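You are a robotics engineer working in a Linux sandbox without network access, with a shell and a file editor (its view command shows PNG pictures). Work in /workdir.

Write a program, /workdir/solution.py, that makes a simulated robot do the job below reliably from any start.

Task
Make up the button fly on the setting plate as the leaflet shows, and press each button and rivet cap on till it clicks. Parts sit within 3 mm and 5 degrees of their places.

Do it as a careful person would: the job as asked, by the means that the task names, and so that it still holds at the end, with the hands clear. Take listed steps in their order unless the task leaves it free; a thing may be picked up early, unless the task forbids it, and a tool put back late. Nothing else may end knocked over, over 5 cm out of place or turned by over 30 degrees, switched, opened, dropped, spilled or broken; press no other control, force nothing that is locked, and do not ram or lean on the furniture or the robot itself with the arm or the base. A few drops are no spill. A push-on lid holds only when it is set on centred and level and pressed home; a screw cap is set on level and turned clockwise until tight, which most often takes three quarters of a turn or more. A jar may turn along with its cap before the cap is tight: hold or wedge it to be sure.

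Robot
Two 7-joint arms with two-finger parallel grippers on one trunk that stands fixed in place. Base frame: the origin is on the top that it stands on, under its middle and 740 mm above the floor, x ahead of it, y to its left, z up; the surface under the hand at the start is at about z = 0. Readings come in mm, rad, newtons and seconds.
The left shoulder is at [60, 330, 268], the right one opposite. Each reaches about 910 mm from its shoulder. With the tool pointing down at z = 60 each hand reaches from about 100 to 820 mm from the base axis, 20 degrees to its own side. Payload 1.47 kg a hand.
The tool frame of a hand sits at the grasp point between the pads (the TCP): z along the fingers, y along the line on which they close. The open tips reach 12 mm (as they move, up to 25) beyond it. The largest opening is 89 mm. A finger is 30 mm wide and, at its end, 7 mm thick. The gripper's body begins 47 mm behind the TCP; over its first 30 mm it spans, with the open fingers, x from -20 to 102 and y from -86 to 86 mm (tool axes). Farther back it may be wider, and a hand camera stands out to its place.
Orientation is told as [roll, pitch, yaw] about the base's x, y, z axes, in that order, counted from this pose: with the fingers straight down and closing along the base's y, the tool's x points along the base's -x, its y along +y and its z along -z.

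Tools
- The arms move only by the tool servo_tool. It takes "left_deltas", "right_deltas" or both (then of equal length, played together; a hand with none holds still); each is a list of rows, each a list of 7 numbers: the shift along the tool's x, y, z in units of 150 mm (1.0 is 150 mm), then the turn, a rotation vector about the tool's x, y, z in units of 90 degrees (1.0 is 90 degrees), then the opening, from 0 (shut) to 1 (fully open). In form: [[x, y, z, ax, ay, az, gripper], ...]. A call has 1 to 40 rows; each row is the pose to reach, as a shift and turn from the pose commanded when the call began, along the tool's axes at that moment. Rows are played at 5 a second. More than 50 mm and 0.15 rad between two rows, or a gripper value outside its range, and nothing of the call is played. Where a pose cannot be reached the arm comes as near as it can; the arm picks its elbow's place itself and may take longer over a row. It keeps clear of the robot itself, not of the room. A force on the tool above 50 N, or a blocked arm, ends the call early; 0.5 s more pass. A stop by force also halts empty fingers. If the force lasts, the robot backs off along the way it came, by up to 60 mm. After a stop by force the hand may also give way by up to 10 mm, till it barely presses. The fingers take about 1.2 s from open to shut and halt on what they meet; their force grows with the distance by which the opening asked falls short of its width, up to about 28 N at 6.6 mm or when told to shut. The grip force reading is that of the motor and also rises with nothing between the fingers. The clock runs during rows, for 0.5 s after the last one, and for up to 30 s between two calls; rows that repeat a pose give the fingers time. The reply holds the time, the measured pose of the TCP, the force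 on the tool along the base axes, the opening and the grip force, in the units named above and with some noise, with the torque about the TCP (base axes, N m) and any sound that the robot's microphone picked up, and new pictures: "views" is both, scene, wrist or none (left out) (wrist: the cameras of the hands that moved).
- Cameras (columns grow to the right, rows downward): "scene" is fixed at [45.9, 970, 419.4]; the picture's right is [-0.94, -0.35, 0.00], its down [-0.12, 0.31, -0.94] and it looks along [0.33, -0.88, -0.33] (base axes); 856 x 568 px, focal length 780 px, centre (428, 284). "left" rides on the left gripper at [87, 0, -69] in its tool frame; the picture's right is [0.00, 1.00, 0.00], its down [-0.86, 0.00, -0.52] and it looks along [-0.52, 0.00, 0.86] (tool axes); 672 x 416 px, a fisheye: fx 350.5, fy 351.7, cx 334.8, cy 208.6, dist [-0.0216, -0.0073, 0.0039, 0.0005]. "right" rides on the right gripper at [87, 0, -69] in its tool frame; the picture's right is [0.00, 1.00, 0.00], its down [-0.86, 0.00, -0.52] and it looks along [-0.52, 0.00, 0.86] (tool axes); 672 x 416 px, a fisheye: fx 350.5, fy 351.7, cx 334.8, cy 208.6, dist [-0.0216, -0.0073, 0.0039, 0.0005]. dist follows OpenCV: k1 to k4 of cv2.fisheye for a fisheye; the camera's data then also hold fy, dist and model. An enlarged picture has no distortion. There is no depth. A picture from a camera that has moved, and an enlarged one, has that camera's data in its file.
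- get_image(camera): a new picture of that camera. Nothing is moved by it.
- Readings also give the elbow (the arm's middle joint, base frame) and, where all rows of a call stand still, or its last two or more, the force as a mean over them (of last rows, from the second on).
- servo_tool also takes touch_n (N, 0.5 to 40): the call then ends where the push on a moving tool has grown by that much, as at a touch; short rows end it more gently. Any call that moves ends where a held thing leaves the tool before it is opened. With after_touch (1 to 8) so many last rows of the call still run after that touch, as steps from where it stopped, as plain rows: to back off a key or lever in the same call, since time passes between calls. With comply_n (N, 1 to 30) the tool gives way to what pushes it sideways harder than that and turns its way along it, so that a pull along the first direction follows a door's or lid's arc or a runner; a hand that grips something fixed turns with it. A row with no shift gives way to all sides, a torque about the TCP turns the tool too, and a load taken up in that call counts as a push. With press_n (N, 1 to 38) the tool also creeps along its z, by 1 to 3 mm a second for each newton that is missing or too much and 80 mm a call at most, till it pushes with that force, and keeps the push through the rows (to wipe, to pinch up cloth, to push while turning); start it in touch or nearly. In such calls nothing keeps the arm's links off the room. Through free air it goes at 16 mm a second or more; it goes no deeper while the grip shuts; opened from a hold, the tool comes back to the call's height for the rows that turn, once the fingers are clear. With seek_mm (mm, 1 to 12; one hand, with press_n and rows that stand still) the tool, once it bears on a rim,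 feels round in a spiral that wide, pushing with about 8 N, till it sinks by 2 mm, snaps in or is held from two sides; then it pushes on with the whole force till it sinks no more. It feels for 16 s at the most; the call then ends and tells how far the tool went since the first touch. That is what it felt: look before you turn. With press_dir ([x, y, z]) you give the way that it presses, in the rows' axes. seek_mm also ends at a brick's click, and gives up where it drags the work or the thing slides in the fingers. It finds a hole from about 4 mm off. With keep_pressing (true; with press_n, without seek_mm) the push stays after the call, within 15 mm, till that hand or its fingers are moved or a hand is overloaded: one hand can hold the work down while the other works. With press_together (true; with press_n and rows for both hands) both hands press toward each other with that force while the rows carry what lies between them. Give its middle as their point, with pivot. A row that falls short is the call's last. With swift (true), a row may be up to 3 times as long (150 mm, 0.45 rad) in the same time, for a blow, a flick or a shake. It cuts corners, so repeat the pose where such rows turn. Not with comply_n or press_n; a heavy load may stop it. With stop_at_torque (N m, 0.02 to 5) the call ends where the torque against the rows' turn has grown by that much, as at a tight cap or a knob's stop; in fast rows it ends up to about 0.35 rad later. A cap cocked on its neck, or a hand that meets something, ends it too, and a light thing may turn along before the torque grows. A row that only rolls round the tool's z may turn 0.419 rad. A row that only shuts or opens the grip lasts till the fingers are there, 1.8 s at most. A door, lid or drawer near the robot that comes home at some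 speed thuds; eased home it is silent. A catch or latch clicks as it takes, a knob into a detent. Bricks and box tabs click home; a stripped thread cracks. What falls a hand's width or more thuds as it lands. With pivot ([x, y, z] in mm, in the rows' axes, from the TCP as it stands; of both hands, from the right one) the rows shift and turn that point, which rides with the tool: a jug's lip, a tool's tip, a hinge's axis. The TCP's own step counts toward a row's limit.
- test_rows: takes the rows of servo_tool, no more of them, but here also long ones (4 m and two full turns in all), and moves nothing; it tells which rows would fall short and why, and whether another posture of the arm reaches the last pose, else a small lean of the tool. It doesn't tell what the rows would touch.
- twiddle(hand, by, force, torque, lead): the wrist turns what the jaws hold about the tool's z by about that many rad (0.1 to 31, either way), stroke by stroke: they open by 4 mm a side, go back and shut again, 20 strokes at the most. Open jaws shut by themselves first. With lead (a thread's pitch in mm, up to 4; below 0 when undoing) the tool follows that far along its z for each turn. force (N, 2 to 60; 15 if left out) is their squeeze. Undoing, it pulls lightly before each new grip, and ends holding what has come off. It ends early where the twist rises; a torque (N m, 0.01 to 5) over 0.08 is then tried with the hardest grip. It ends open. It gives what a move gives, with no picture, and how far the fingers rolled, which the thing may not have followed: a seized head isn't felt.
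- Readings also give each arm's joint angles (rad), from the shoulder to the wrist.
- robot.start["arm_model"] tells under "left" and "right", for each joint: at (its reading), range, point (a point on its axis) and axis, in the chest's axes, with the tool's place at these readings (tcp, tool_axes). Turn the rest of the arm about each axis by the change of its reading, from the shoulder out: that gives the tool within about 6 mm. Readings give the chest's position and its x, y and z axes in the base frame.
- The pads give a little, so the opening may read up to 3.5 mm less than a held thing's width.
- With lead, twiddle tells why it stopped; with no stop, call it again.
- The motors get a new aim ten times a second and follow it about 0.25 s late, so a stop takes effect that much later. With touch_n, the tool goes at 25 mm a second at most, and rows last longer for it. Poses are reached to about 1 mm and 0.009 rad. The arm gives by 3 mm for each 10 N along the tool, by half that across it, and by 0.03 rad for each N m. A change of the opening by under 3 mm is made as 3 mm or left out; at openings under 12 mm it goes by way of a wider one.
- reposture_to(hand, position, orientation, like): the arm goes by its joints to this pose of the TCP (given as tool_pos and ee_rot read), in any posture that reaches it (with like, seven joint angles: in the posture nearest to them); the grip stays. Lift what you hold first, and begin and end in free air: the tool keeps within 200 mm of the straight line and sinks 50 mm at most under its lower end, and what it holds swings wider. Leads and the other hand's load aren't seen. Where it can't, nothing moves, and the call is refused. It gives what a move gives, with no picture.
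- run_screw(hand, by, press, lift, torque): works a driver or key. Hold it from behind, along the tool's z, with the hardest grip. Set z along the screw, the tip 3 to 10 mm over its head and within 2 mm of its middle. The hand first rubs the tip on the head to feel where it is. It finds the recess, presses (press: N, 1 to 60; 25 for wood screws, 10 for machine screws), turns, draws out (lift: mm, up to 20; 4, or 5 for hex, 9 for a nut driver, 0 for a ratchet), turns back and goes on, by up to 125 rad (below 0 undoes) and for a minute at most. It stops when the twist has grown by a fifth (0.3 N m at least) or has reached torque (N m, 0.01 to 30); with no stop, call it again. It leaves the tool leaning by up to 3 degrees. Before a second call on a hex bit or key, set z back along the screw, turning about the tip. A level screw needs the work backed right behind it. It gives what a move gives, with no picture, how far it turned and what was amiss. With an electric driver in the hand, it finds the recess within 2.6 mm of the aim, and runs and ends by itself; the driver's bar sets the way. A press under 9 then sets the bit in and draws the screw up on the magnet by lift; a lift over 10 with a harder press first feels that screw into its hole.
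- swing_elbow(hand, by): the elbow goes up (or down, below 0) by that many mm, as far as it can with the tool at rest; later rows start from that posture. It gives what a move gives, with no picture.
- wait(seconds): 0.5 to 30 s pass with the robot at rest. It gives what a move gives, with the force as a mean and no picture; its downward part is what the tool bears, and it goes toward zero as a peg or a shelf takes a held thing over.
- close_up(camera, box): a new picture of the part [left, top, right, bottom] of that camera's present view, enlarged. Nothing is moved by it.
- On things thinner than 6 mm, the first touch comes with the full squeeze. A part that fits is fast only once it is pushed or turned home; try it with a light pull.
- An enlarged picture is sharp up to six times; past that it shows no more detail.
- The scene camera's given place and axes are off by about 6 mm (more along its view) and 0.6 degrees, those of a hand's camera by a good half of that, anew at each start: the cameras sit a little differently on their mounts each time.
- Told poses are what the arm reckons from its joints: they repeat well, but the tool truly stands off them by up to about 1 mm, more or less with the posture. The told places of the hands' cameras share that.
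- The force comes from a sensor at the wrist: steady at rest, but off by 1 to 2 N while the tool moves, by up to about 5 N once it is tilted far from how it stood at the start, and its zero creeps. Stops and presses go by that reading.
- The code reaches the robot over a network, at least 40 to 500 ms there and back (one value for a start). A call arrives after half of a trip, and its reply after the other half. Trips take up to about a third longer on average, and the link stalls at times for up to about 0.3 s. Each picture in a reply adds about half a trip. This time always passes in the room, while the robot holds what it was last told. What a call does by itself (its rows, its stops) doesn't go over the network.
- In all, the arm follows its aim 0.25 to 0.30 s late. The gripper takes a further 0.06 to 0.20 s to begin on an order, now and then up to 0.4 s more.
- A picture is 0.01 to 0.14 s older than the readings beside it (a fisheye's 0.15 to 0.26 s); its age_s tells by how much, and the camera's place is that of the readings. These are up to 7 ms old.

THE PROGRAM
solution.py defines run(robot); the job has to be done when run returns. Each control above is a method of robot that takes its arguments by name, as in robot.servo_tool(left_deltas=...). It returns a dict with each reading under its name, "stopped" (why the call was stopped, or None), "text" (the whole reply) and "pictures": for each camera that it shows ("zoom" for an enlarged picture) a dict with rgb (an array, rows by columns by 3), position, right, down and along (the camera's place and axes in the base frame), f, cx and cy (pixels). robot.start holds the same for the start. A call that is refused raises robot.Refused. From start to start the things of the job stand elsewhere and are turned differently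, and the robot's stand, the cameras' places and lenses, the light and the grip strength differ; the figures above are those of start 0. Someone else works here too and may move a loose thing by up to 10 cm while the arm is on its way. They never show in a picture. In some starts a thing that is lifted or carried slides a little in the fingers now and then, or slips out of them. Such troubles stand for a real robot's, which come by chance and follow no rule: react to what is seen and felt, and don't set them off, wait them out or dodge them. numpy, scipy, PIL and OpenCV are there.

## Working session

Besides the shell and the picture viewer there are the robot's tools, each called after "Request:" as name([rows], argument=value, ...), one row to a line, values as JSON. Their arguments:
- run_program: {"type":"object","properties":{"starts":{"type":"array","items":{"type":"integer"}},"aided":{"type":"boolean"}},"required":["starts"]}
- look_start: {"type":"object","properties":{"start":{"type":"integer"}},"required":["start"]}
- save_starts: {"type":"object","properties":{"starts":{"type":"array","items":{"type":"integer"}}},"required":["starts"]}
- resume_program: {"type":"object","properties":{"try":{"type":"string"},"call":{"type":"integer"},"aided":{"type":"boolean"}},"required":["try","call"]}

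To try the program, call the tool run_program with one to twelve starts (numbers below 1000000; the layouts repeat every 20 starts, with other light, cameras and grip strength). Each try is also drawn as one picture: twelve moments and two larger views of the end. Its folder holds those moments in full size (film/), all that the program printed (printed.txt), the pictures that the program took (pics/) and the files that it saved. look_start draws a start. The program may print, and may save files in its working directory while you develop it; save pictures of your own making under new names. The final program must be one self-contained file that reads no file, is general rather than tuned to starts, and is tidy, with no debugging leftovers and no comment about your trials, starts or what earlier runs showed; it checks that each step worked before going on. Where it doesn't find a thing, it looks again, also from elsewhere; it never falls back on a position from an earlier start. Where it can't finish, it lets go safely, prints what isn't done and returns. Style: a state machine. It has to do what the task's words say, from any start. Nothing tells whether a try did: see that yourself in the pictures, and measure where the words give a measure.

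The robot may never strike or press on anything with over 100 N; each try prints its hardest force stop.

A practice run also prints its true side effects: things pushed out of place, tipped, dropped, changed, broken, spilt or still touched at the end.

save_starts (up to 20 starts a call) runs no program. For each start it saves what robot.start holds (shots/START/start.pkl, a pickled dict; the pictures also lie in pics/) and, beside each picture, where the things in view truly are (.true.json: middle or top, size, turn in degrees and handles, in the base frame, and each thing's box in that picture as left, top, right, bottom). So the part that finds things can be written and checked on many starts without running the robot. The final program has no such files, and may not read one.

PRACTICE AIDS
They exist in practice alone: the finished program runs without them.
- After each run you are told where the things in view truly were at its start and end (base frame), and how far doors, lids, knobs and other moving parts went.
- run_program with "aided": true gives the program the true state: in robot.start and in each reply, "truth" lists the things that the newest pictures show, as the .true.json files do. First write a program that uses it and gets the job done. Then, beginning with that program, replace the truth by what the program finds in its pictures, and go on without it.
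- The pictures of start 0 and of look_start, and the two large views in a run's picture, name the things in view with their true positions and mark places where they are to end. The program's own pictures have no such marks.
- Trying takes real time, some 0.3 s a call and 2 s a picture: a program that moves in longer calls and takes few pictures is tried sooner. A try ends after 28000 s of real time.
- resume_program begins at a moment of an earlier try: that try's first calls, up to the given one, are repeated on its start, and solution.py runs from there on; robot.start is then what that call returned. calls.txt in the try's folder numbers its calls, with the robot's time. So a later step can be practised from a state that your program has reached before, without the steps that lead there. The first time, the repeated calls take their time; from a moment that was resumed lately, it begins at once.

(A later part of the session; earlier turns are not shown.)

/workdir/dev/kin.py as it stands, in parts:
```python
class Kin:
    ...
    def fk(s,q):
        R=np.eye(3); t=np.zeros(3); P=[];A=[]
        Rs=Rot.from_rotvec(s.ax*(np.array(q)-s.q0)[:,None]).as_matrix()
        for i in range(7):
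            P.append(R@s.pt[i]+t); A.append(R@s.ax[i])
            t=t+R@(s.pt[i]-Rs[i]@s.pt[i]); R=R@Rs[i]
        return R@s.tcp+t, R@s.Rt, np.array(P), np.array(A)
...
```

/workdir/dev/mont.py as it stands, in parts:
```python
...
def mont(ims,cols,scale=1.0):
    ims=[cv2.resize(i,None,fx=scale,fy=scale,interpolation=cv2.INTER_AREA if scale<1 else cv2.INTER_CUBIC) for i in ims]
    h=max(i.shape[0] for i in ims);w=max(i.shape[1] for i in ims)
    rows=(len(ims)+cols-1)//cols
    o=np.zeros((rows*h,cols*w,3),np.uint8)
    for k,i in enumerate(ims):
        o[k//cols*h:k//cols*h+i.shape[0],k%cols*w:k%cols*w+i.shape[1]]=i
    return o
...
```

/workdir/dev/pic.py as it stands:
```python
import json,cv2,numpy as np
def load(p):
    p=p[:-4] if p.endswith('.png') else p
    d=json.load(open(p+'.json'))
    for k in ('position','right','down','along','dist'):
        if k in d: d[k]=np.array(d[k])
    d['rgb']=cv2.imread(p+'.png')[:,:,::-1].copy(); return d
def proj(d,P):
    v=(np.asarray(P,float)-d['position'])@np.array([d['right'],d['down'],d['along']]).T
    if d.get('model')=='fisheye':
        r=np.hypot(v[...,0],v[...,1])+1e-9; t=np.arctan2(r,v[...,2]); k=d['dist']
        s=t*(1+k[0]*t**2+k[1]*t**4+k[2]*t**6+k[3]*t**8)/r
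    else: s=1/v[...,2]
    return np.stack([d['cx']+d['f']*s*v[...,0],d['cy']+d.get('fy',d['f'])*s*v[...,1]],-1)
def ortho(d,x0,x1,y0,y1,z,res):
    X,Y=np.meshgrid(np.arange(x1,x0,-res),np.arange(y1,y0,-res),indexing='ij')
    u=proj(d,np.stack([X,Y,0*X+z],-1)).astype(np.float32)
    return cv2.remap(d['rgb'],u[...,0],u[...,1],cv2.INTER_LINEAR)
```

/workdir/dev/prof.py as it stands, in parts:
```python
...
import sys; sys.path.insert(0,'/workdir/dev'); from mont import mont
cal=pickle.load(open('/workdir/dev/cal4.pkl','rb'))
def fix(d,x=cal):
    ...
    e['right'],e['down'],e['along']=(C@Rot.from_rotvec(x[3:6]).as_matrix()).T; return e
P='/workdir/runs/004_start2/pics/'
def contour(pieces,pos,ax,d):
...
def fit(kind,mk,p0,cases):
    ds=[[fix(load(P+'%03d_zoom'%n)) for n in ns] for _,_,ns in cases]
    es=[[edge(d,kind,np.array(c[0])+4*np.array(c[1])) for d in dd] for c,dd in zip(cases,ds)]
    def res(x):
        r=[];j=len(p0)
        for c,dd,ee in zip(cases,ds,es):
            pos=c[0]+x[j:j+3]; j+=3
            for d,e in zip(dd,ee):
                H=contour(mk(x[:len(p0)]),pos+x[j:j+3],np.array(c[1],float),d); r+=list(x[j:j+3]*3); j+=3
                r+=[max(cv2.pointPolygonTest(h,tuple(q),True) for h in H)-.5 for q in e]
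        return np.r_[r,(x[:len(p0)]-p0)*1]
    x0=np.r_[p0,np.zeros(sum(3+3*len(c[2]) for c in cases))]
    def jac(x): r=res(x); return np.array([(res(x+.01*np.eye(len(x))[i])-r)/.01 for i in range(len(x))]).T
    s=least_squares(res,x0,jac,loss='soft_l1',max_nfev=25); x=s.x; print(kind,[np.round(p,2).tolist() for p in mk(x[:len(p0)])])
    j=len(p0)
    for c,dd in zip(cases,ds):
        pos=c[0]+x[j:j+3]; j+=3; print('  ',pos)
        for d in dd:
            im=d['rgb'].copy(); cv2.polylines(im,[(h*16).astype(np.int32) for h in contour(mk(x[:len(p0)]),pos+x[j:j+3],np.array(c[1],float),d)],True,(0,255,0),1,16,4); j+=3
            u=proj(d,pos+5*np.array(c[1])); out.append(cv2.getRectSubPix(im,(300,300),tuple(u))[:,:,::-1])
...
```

View /workdir/dev/m1.png

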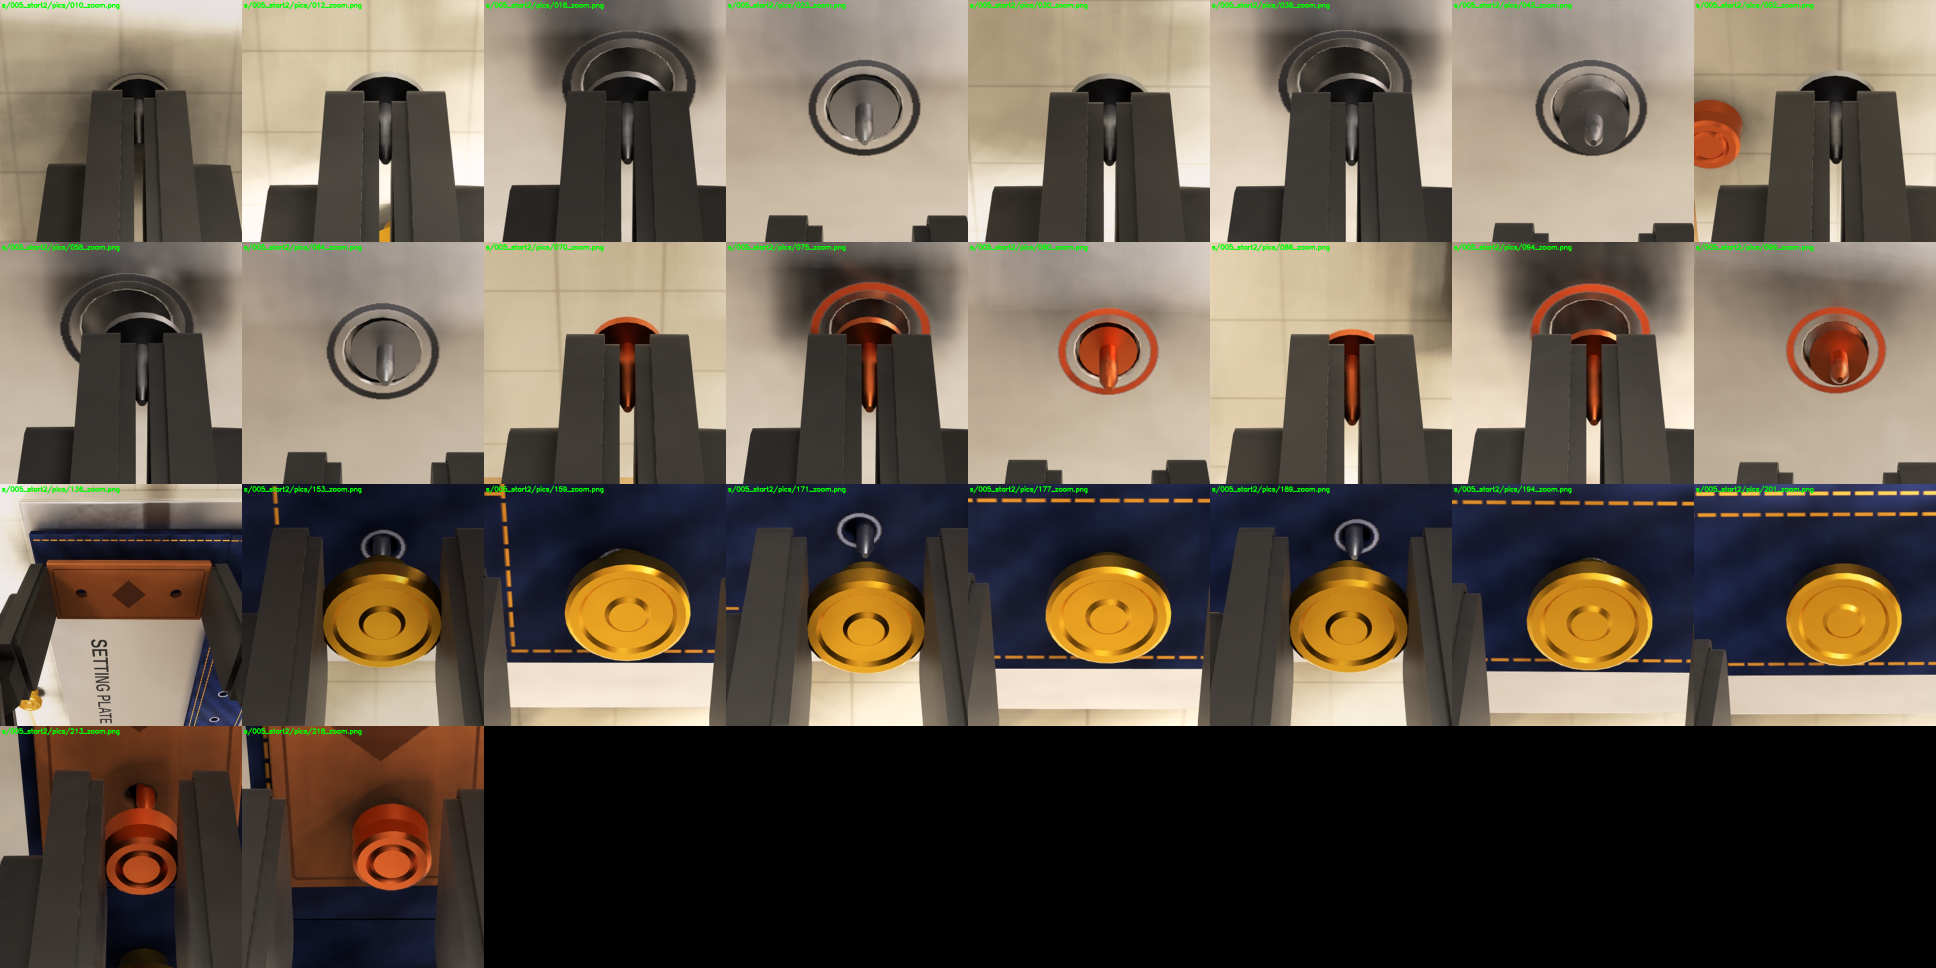

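View /workdir/dev/m2.png

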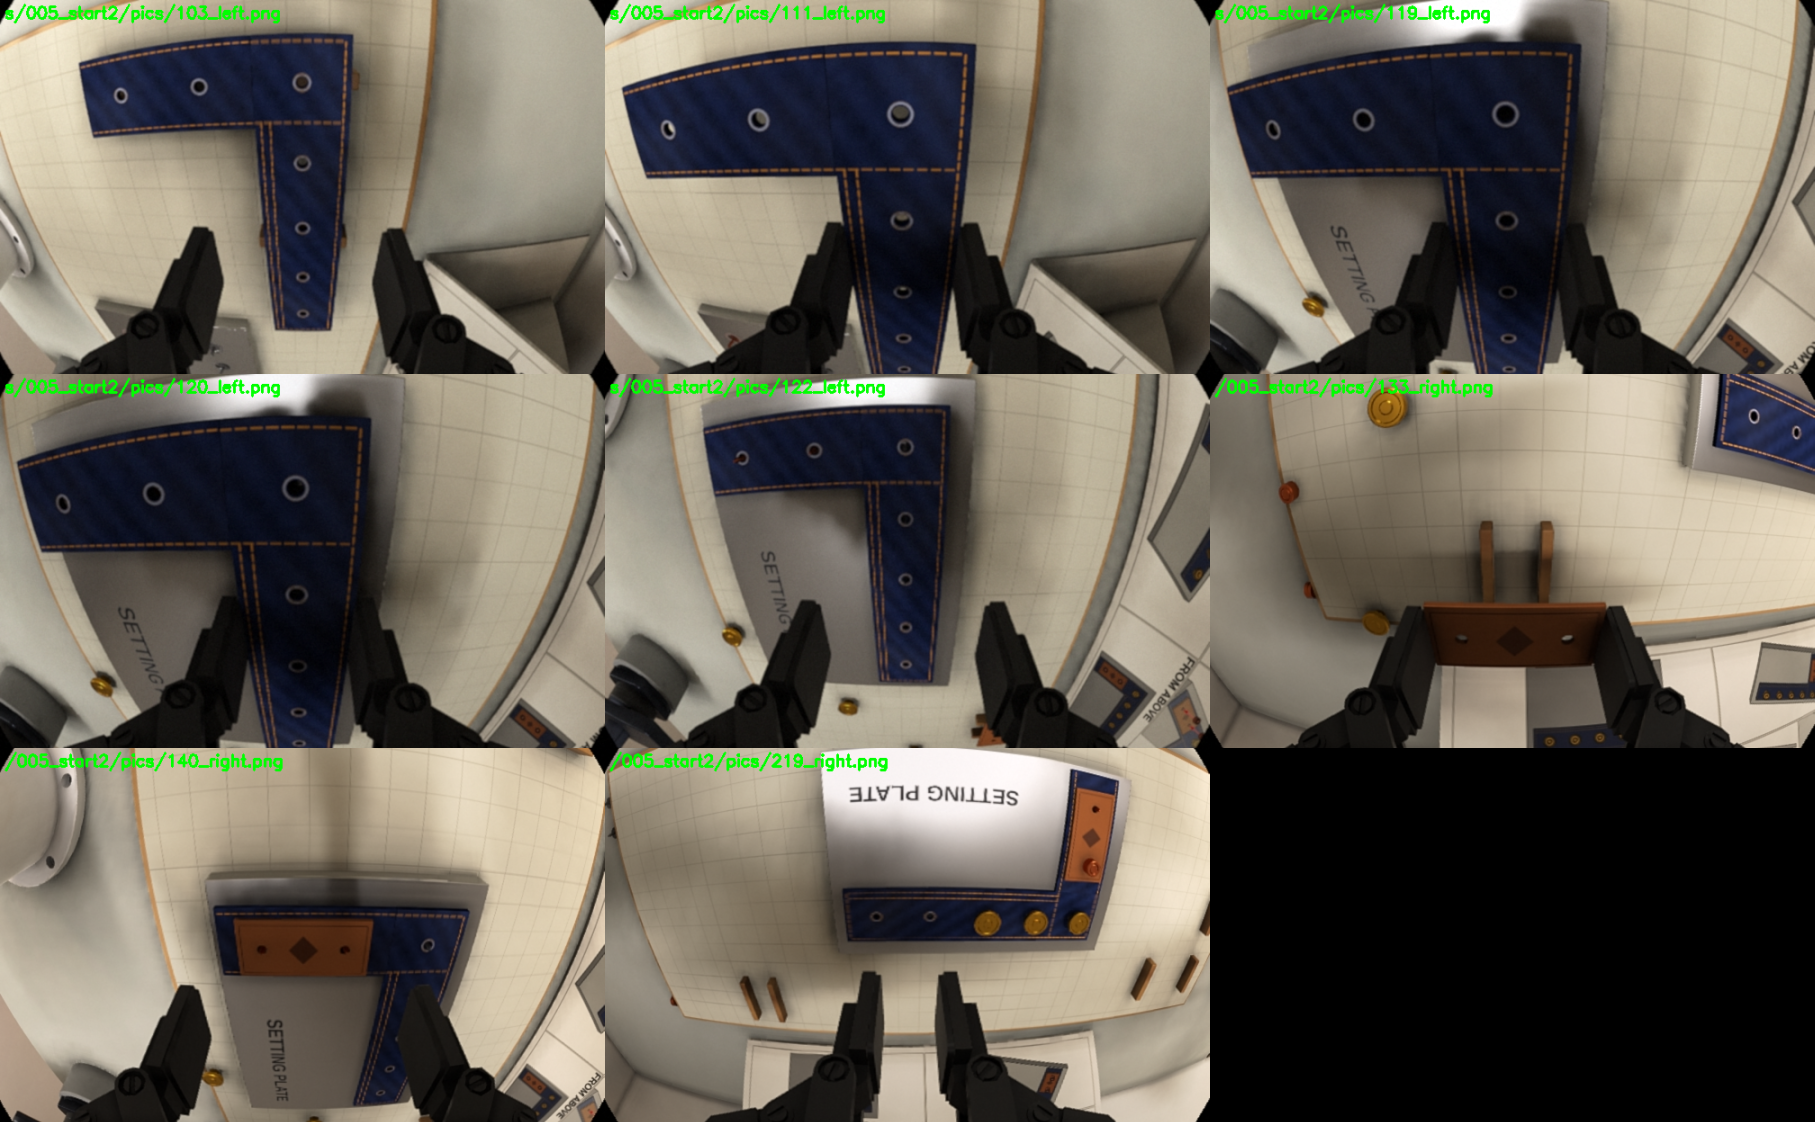

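```bash
cd /workdir; grep -v "^    \['stops so far" runs/005_start2/printed.txt | grep -B2 -A3 "heard" | sed 's/right go //; s/  */ /g' | cut -c1-200;  grep -v "^    \['stops so far" runs/005_start2/printed.txt | sed -n '/DENIM/,/PATCH/p' | sed 's/left go //; s/  */ /g' | cut -c1-130; cat runs/005_start2/pics/219_right.true.json 2>/dev/null | head -c 100; python3 - <<'E'
exec(open('/workdir/dev/base.py').read()); exec(open('/workdir/dev/kin.py').read()); exec(open('/workdir/dev/pic.py').read())
d=pickle.load(open('/workdir/shots/2/start.pkl','rb'))
k=Kin(d['arm_model']['right'],np.array(d['chest position']))
for q in ([0.881, 0.672, 0.398, 1.667, -0.323, 0.862, -1.73],[0.885, 0.684, 0.396, 1.658, -0.332, 0.857, -1.723]):
    x,R,P,A=k.fk(q); print(x, (np.cross(A,x-P)@np.array([-4.4,-16.4,37.6]))/1000)
import sys; sys.path.insert(0,'dev'); from mont import mont
cv2.imwrite('dev/m1.png',mont([cv2.imread(f'shots/{s}/pics/000_scene.png') for s in (7,13,2,17)],2))
E
```

```text
 at [315.4 230.2 55.1] [0.927, 0.705, 0.272, 1.576, -0.227, 0.888, -1.862]
[315.4 230.2 35.1] err [ 1.9 2.1 15.9] [ 0.008 -0.007 -0.002] F [-2.7, -9.3, 24.9] w 19.2 28.5 274.6
 ['heard: snap']
 at [317.3 232.3 51. ] [0.925, 0.716, 0.271, 1.576, -0.236, 0.869, -1.857]
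[317.3 232.3 51. ] err [-0.5 -0.7 0.6] [0. 0. 0.] F [0.0, 0.1, -0.1] w 29.6 0.1 277.1
[315.3 230.1 85. ] err [ -1.6 -2. -16.6] [-0.011 0.007 -0. ] F [0.0, 0.1, 0.0] w 29.6 0.0 279.6
--
 at [315.2 193.1 55.6] [0.843, 0.609, 0.316, 1.747, -0.239, 0.824, -1.874]
[315.2 193.1 35.6] err [ 0.8 1.4 15.8] [ 0. -0.005 0.002] F [-5.6, -13.9, 29.3] w 18.7 28.1 313.7
 ['heard: snap']
 at [316. 194.5 51.4] [0.846, 0.62, 0.312, 1.742, -0.248, 0.817, -1.869]
[316. 194.5 51.4] err [-0.1 -0.9 0.4] [-0. 0. 0.002] F [0.1, -0.1, 0.2] w 29.1 0.0 316.1
[315.3 193.3 85. ] err [ -0.9 -1.5 -16.1] [-0. 0. 0.002] F [0.1, 0.0, 0.2] w 29.1 0.1 318.6
DENIM
[394.5 393. 90. ] err [-0.7 0.6 0. ] [ 0.003 0.005 -0.005] F [-0.2, -0.1, 0.0] w 61.9 0.1 178.7
[394.5 393. 46. ] err [-0.7 0.4 -0.1] [ 0.003 0.005 -0.005] F [-0.4, -0.1, -0.2] w 61.9 0.0 180.2
[395.1 392.7 46.1] err [-0.06 1.32 -0.08] [ 0.003 0.005 -0.005] F [-0.2, 0.0, -0.2] w 61.9 0.0 181.5
[394.7 391.9 46.1] err [-0.66 0.52 -0.08] [ 0.003 0.003 -0.005] F [-0.2, -0.1, -0.2] w 61.9 0.0 182.7
[395.1 392.4 46.1] err [-1.06 0.14 -0.08] [ 0.003 0.003 -0.005] F [-0.2, -0.1, -0.1] w 61.9 0.2 184.0
[395.5 392.8 46.1] err [-0.76 1.14 -0.08] [ 0.003 0.005 -0.005] F [-0.3, 0.1, -0.2] w 61.9 0.1 185.2
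 exact [0.2 0.9 0. ]
[395.5 392.8 46.1] err [-0.66 1.14 0.02] [ 0.003 0.003 -0.005] F [-0.4, -0.2, 0.2] w 42.1 16.1 187.4
[394.5 393. 85. ] err [-0.4 0.8 -0.1] [ 0.003 0.003 -0.005] F [0.0, 0.1, -0.7] w 42.1 16.1 189.8
[315.3 173.1 85. ] err [-1.2 1.2 -0.5] [ 0.002 0.003 -0.005] F [-0.3, -0.1, -0.6] w 42.1 16.2 193.2
[315.3 173.1 60. ] err [-0.9 1.3 -0.1] [ 0.003 0.005 -0.005] F [0.0, 0.1, -0.5] w 42.1 16.1 194.3
[316. 172.1 60.1] err [-1.32 1.34 -0.18] [ 0.002 0.003 -0.005] F [-0.1, 0.1, -0.3] w 42.1 16.5 195.6
[316.5 171.8 60.2] err [-1.9 1.58 -0.56] [ 0.002 0.003 -0.005] F [-0.1, 0.1, -0.2] w 42.1 16.3 197.7
[317.1 171.6 60.5] err [-1.96 1.02 -0.28] [ 0.003 0.003 -0.005] F [0.1, -0.1, -0.4] w 42.1 15.5 199.0
[317.2 172. 60.3] err [-1.42 0.82 -0.02] [ 0.002 0.003 -0.005] F [0.0, 0.1, -0.5] w 42.1 16.2 200.3
 exact [ 0.5 -0.3 0.3]
[317.2 172. 40.3] err [-1.92 1.72 14.88] [ 0.005 0.007 -0.003] F [-0.2, 0.0, 0.9] w 42.1 16.1 stopped in row 10 (left hand): the f
 at [315.3 173.7 55.2] [0.068, -0.227, 0.531, 2.836, 0.229, 0.522, 1.955]
[315.3 173.7 55.2] err [ 0.2 -0.3 -1.2] [0. 0. 0.] F [-0.1, 0.0, 0.0] w 60.3 0.0 206.0
[315.3 173.1 110. ] err [ 0.2 -0.1 -0.8] [-0.001 -0.004 -0. ] F [-0.3, -0.1, -0.3] w 60.3 0.1 208.6
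[380. 420. 250.] err [ 0.6 -1. -1.2] [-0. -0.004 -0. ] F [-0.1, 0.0, -0.2] w 60.3 0.0 212.3
PATCH
[270.119 230.43   55.589] [ -0.981 -17.997   2.851  -7.162   0.238   1.249  -0.001]
[270.866 232.977  52.27 ] [ -0.982 -18.06    2.876  -7.152   0.231   1.219  -0.001]
```

View /workdir/dev/m1.png

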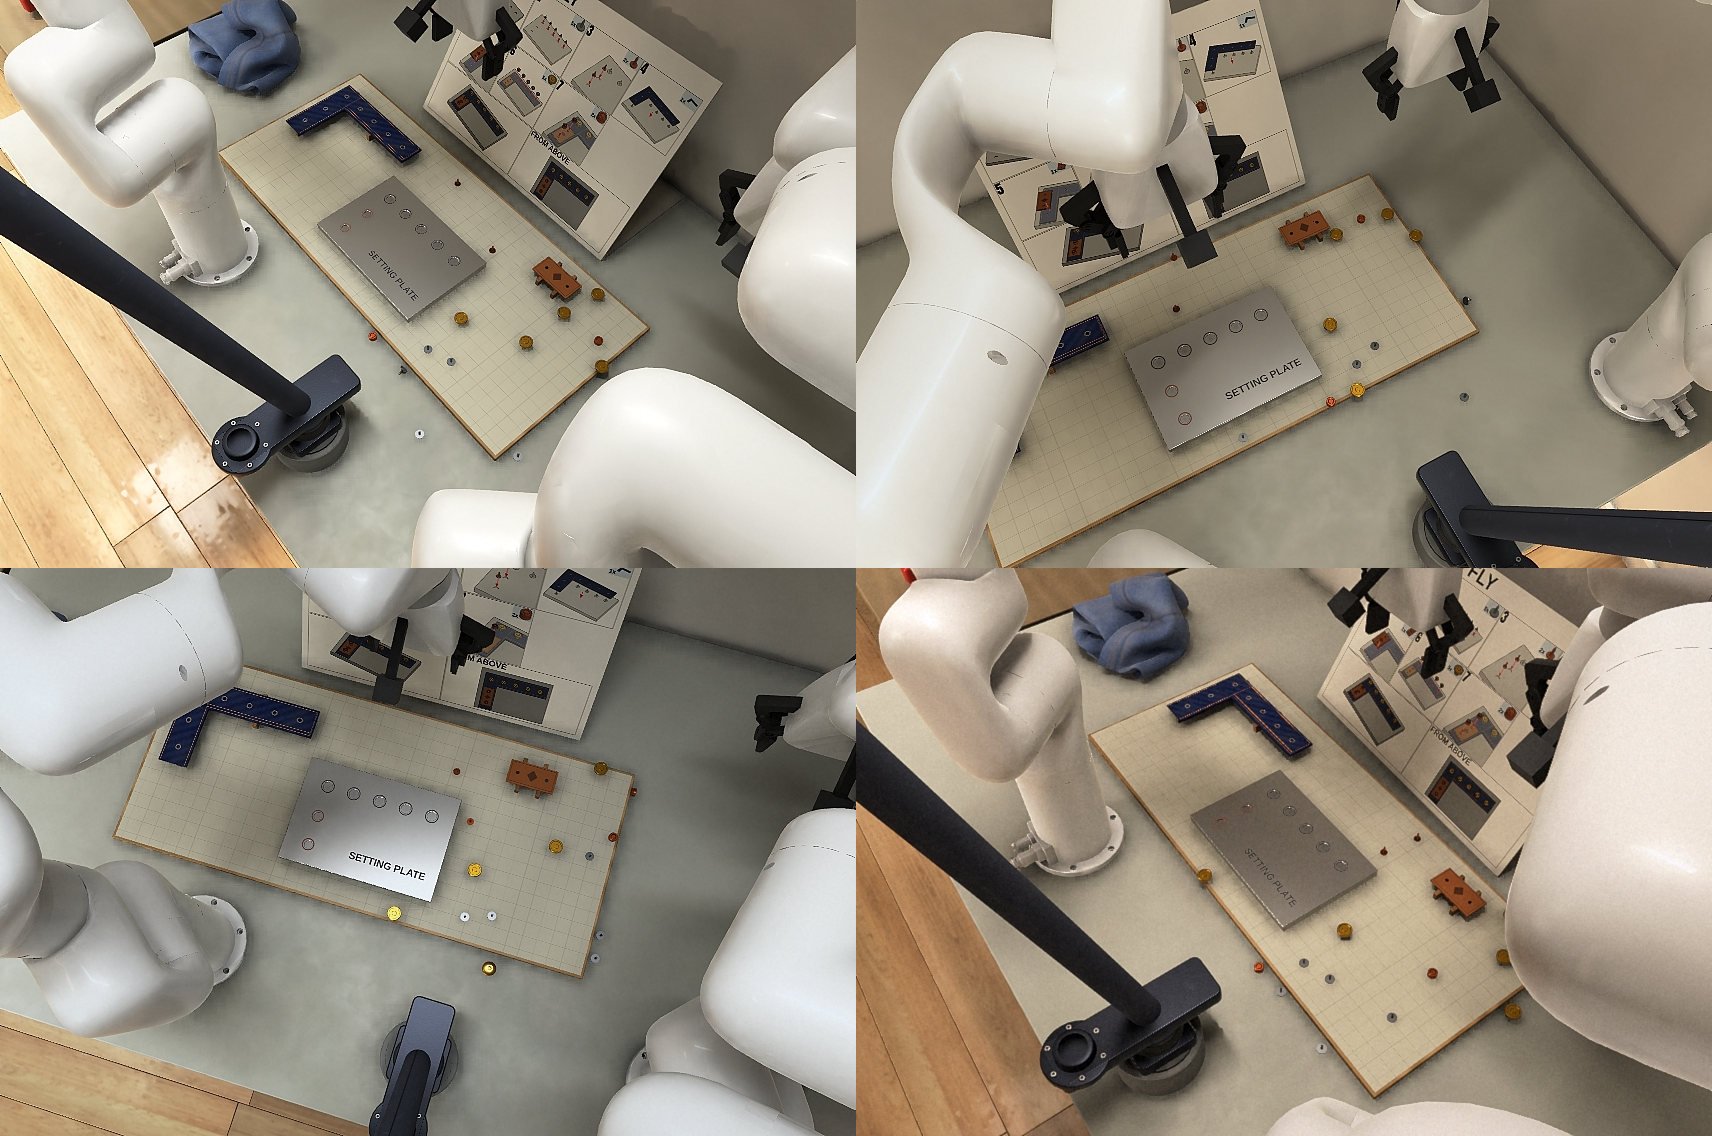

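```bash
cd /workdir
python3 - <<'E'
exec(open('/workdir/dev/base.py').read()); exec(open('/workdir/dev/kin.py').read()); exec(open('/workdir/dev/pic.py').read())
from scipy.optimize import least_squares
d=pickle.load(open('/workdir/shots/2/start.pkl','rb'))
k=Kin(d['arm_model']['right'],np.array(d['chest position']))
S=[([0.925, 0.716, 0.271, 1.576, -0.236, 0.869, -1.857],[1.9,2.1,15.9,.008,-.007,-.002],[-2.7,-9.3,24.9]),([0.846, 0.62, 0.312, 1.742, -0.248, 0.817, -1.869],[.8,1.4,15.8,0,-.005,.002],[-5.6,-13.9,29.3])]
K0=np.array([1500,1500,1000,1000,1000,800,800.])
def res(x):
    r=[]
    for q,e,F in S:
        p,R,P,A=k.fk(q); J=np.vstack([np.cross(A,p-P).T,A.T]); Jc=np.cross(A,p+R[:,2]*21-P).T
        r+=list((J@((Jc.T@F)/(K0*np.exp(x[0]+x[1:])*1000))-e)*[1,1,1,200,200,200])
    return np.r_[r,x[1:]*.5]
s=least_squares(res,np.zeros(8)); print(K0*np.exp(s.x[0]+s.x[1:]),s.fun[:12])
cal=pickle.load(open('/workdir/dev/cal4.pkl','rb'))
def fix(d,x=cal):
    C=np.array([d['right'],d['down'],d['along']]).T; e=dict(d); e['position']=d['position']+C@x[:3]
    e['right'],e['down'],e['along']=(C@Rot.from_rotvec(x[3:6]).as_matrix()).T; return e
import sys; sys.path.insert(0,'dev'); from mont import mont
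def o(d,x0,x1,y0,y1,z,res,org=(316.1,231.45),st=20):
    im=ortho(d,x0+org[0],x1+org[0],y0+org[1],y1+org[1],z,res)[:,:,::-1].copy()
    for y in range(y0,y1,st):
        for x in range(x0,x1,st): cv2.circle(im,(int((y1-y)/res),int((x1-x)/res)),2 if x%100==0 and y%100==0 else 1,(0,0,255) if x%100==0 or y%100==0 else (0,160,0),-1)
    cv2.putText(im,f'top-left x={x1} y={y1} z={z}',(5,15),0,.5,(255,0,255),1)
    return im
P='runs/004_start2/pics/';Q='runs/005_start2/pics/'
cv2.imwrite('dev/m1.png',mont([o(fix(load(P+'123_right')),-200,240,-460,300,9,.8),o(fix(load(P+'102_right')),-160,60,-280,100,21.2,.4),o(fix(load(Q+'219_right')),-200,240,-460,300,22,.8),o(load('shots/7/pics/000_scene'),-160,280,-300,460,95,.8,(0,0))],2))
# told camera vs tool position
import re
M=np.array([[0,1,0],[-.8561,0,-.5168],[-.5168,0,.8561]]).T
for n,p in ((103,[344.862,148.8,137.891]),(106,[284.076,148.7,140.226]),(113,[307.358,163.539,142.162]),(115,[298.756,149.75,142.09]),(120,[377.9,148.8,122.16])):
    c=load(P+'%03d_zoom'%n); R=np.array([c['right'],c['down'],c['along']]).T@M.T; print(c['position']-p-R@[87,0,-69])
E
```

```text
[ 241.881  487.036  207.455 4290.689  327.902   75.438  269.039] [ 0.861  1.386  0.323  1.661 -0.956  0.331 -0.666 -0.825 -1.438  0.297 -0.616  0.089]
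[1.079 0.992 0.043]
[1.135 1.217 0.332]
[0.619 0.6   0.089]
[0.494 1.16  0.039]
[1.405 1.063 0.322]
```

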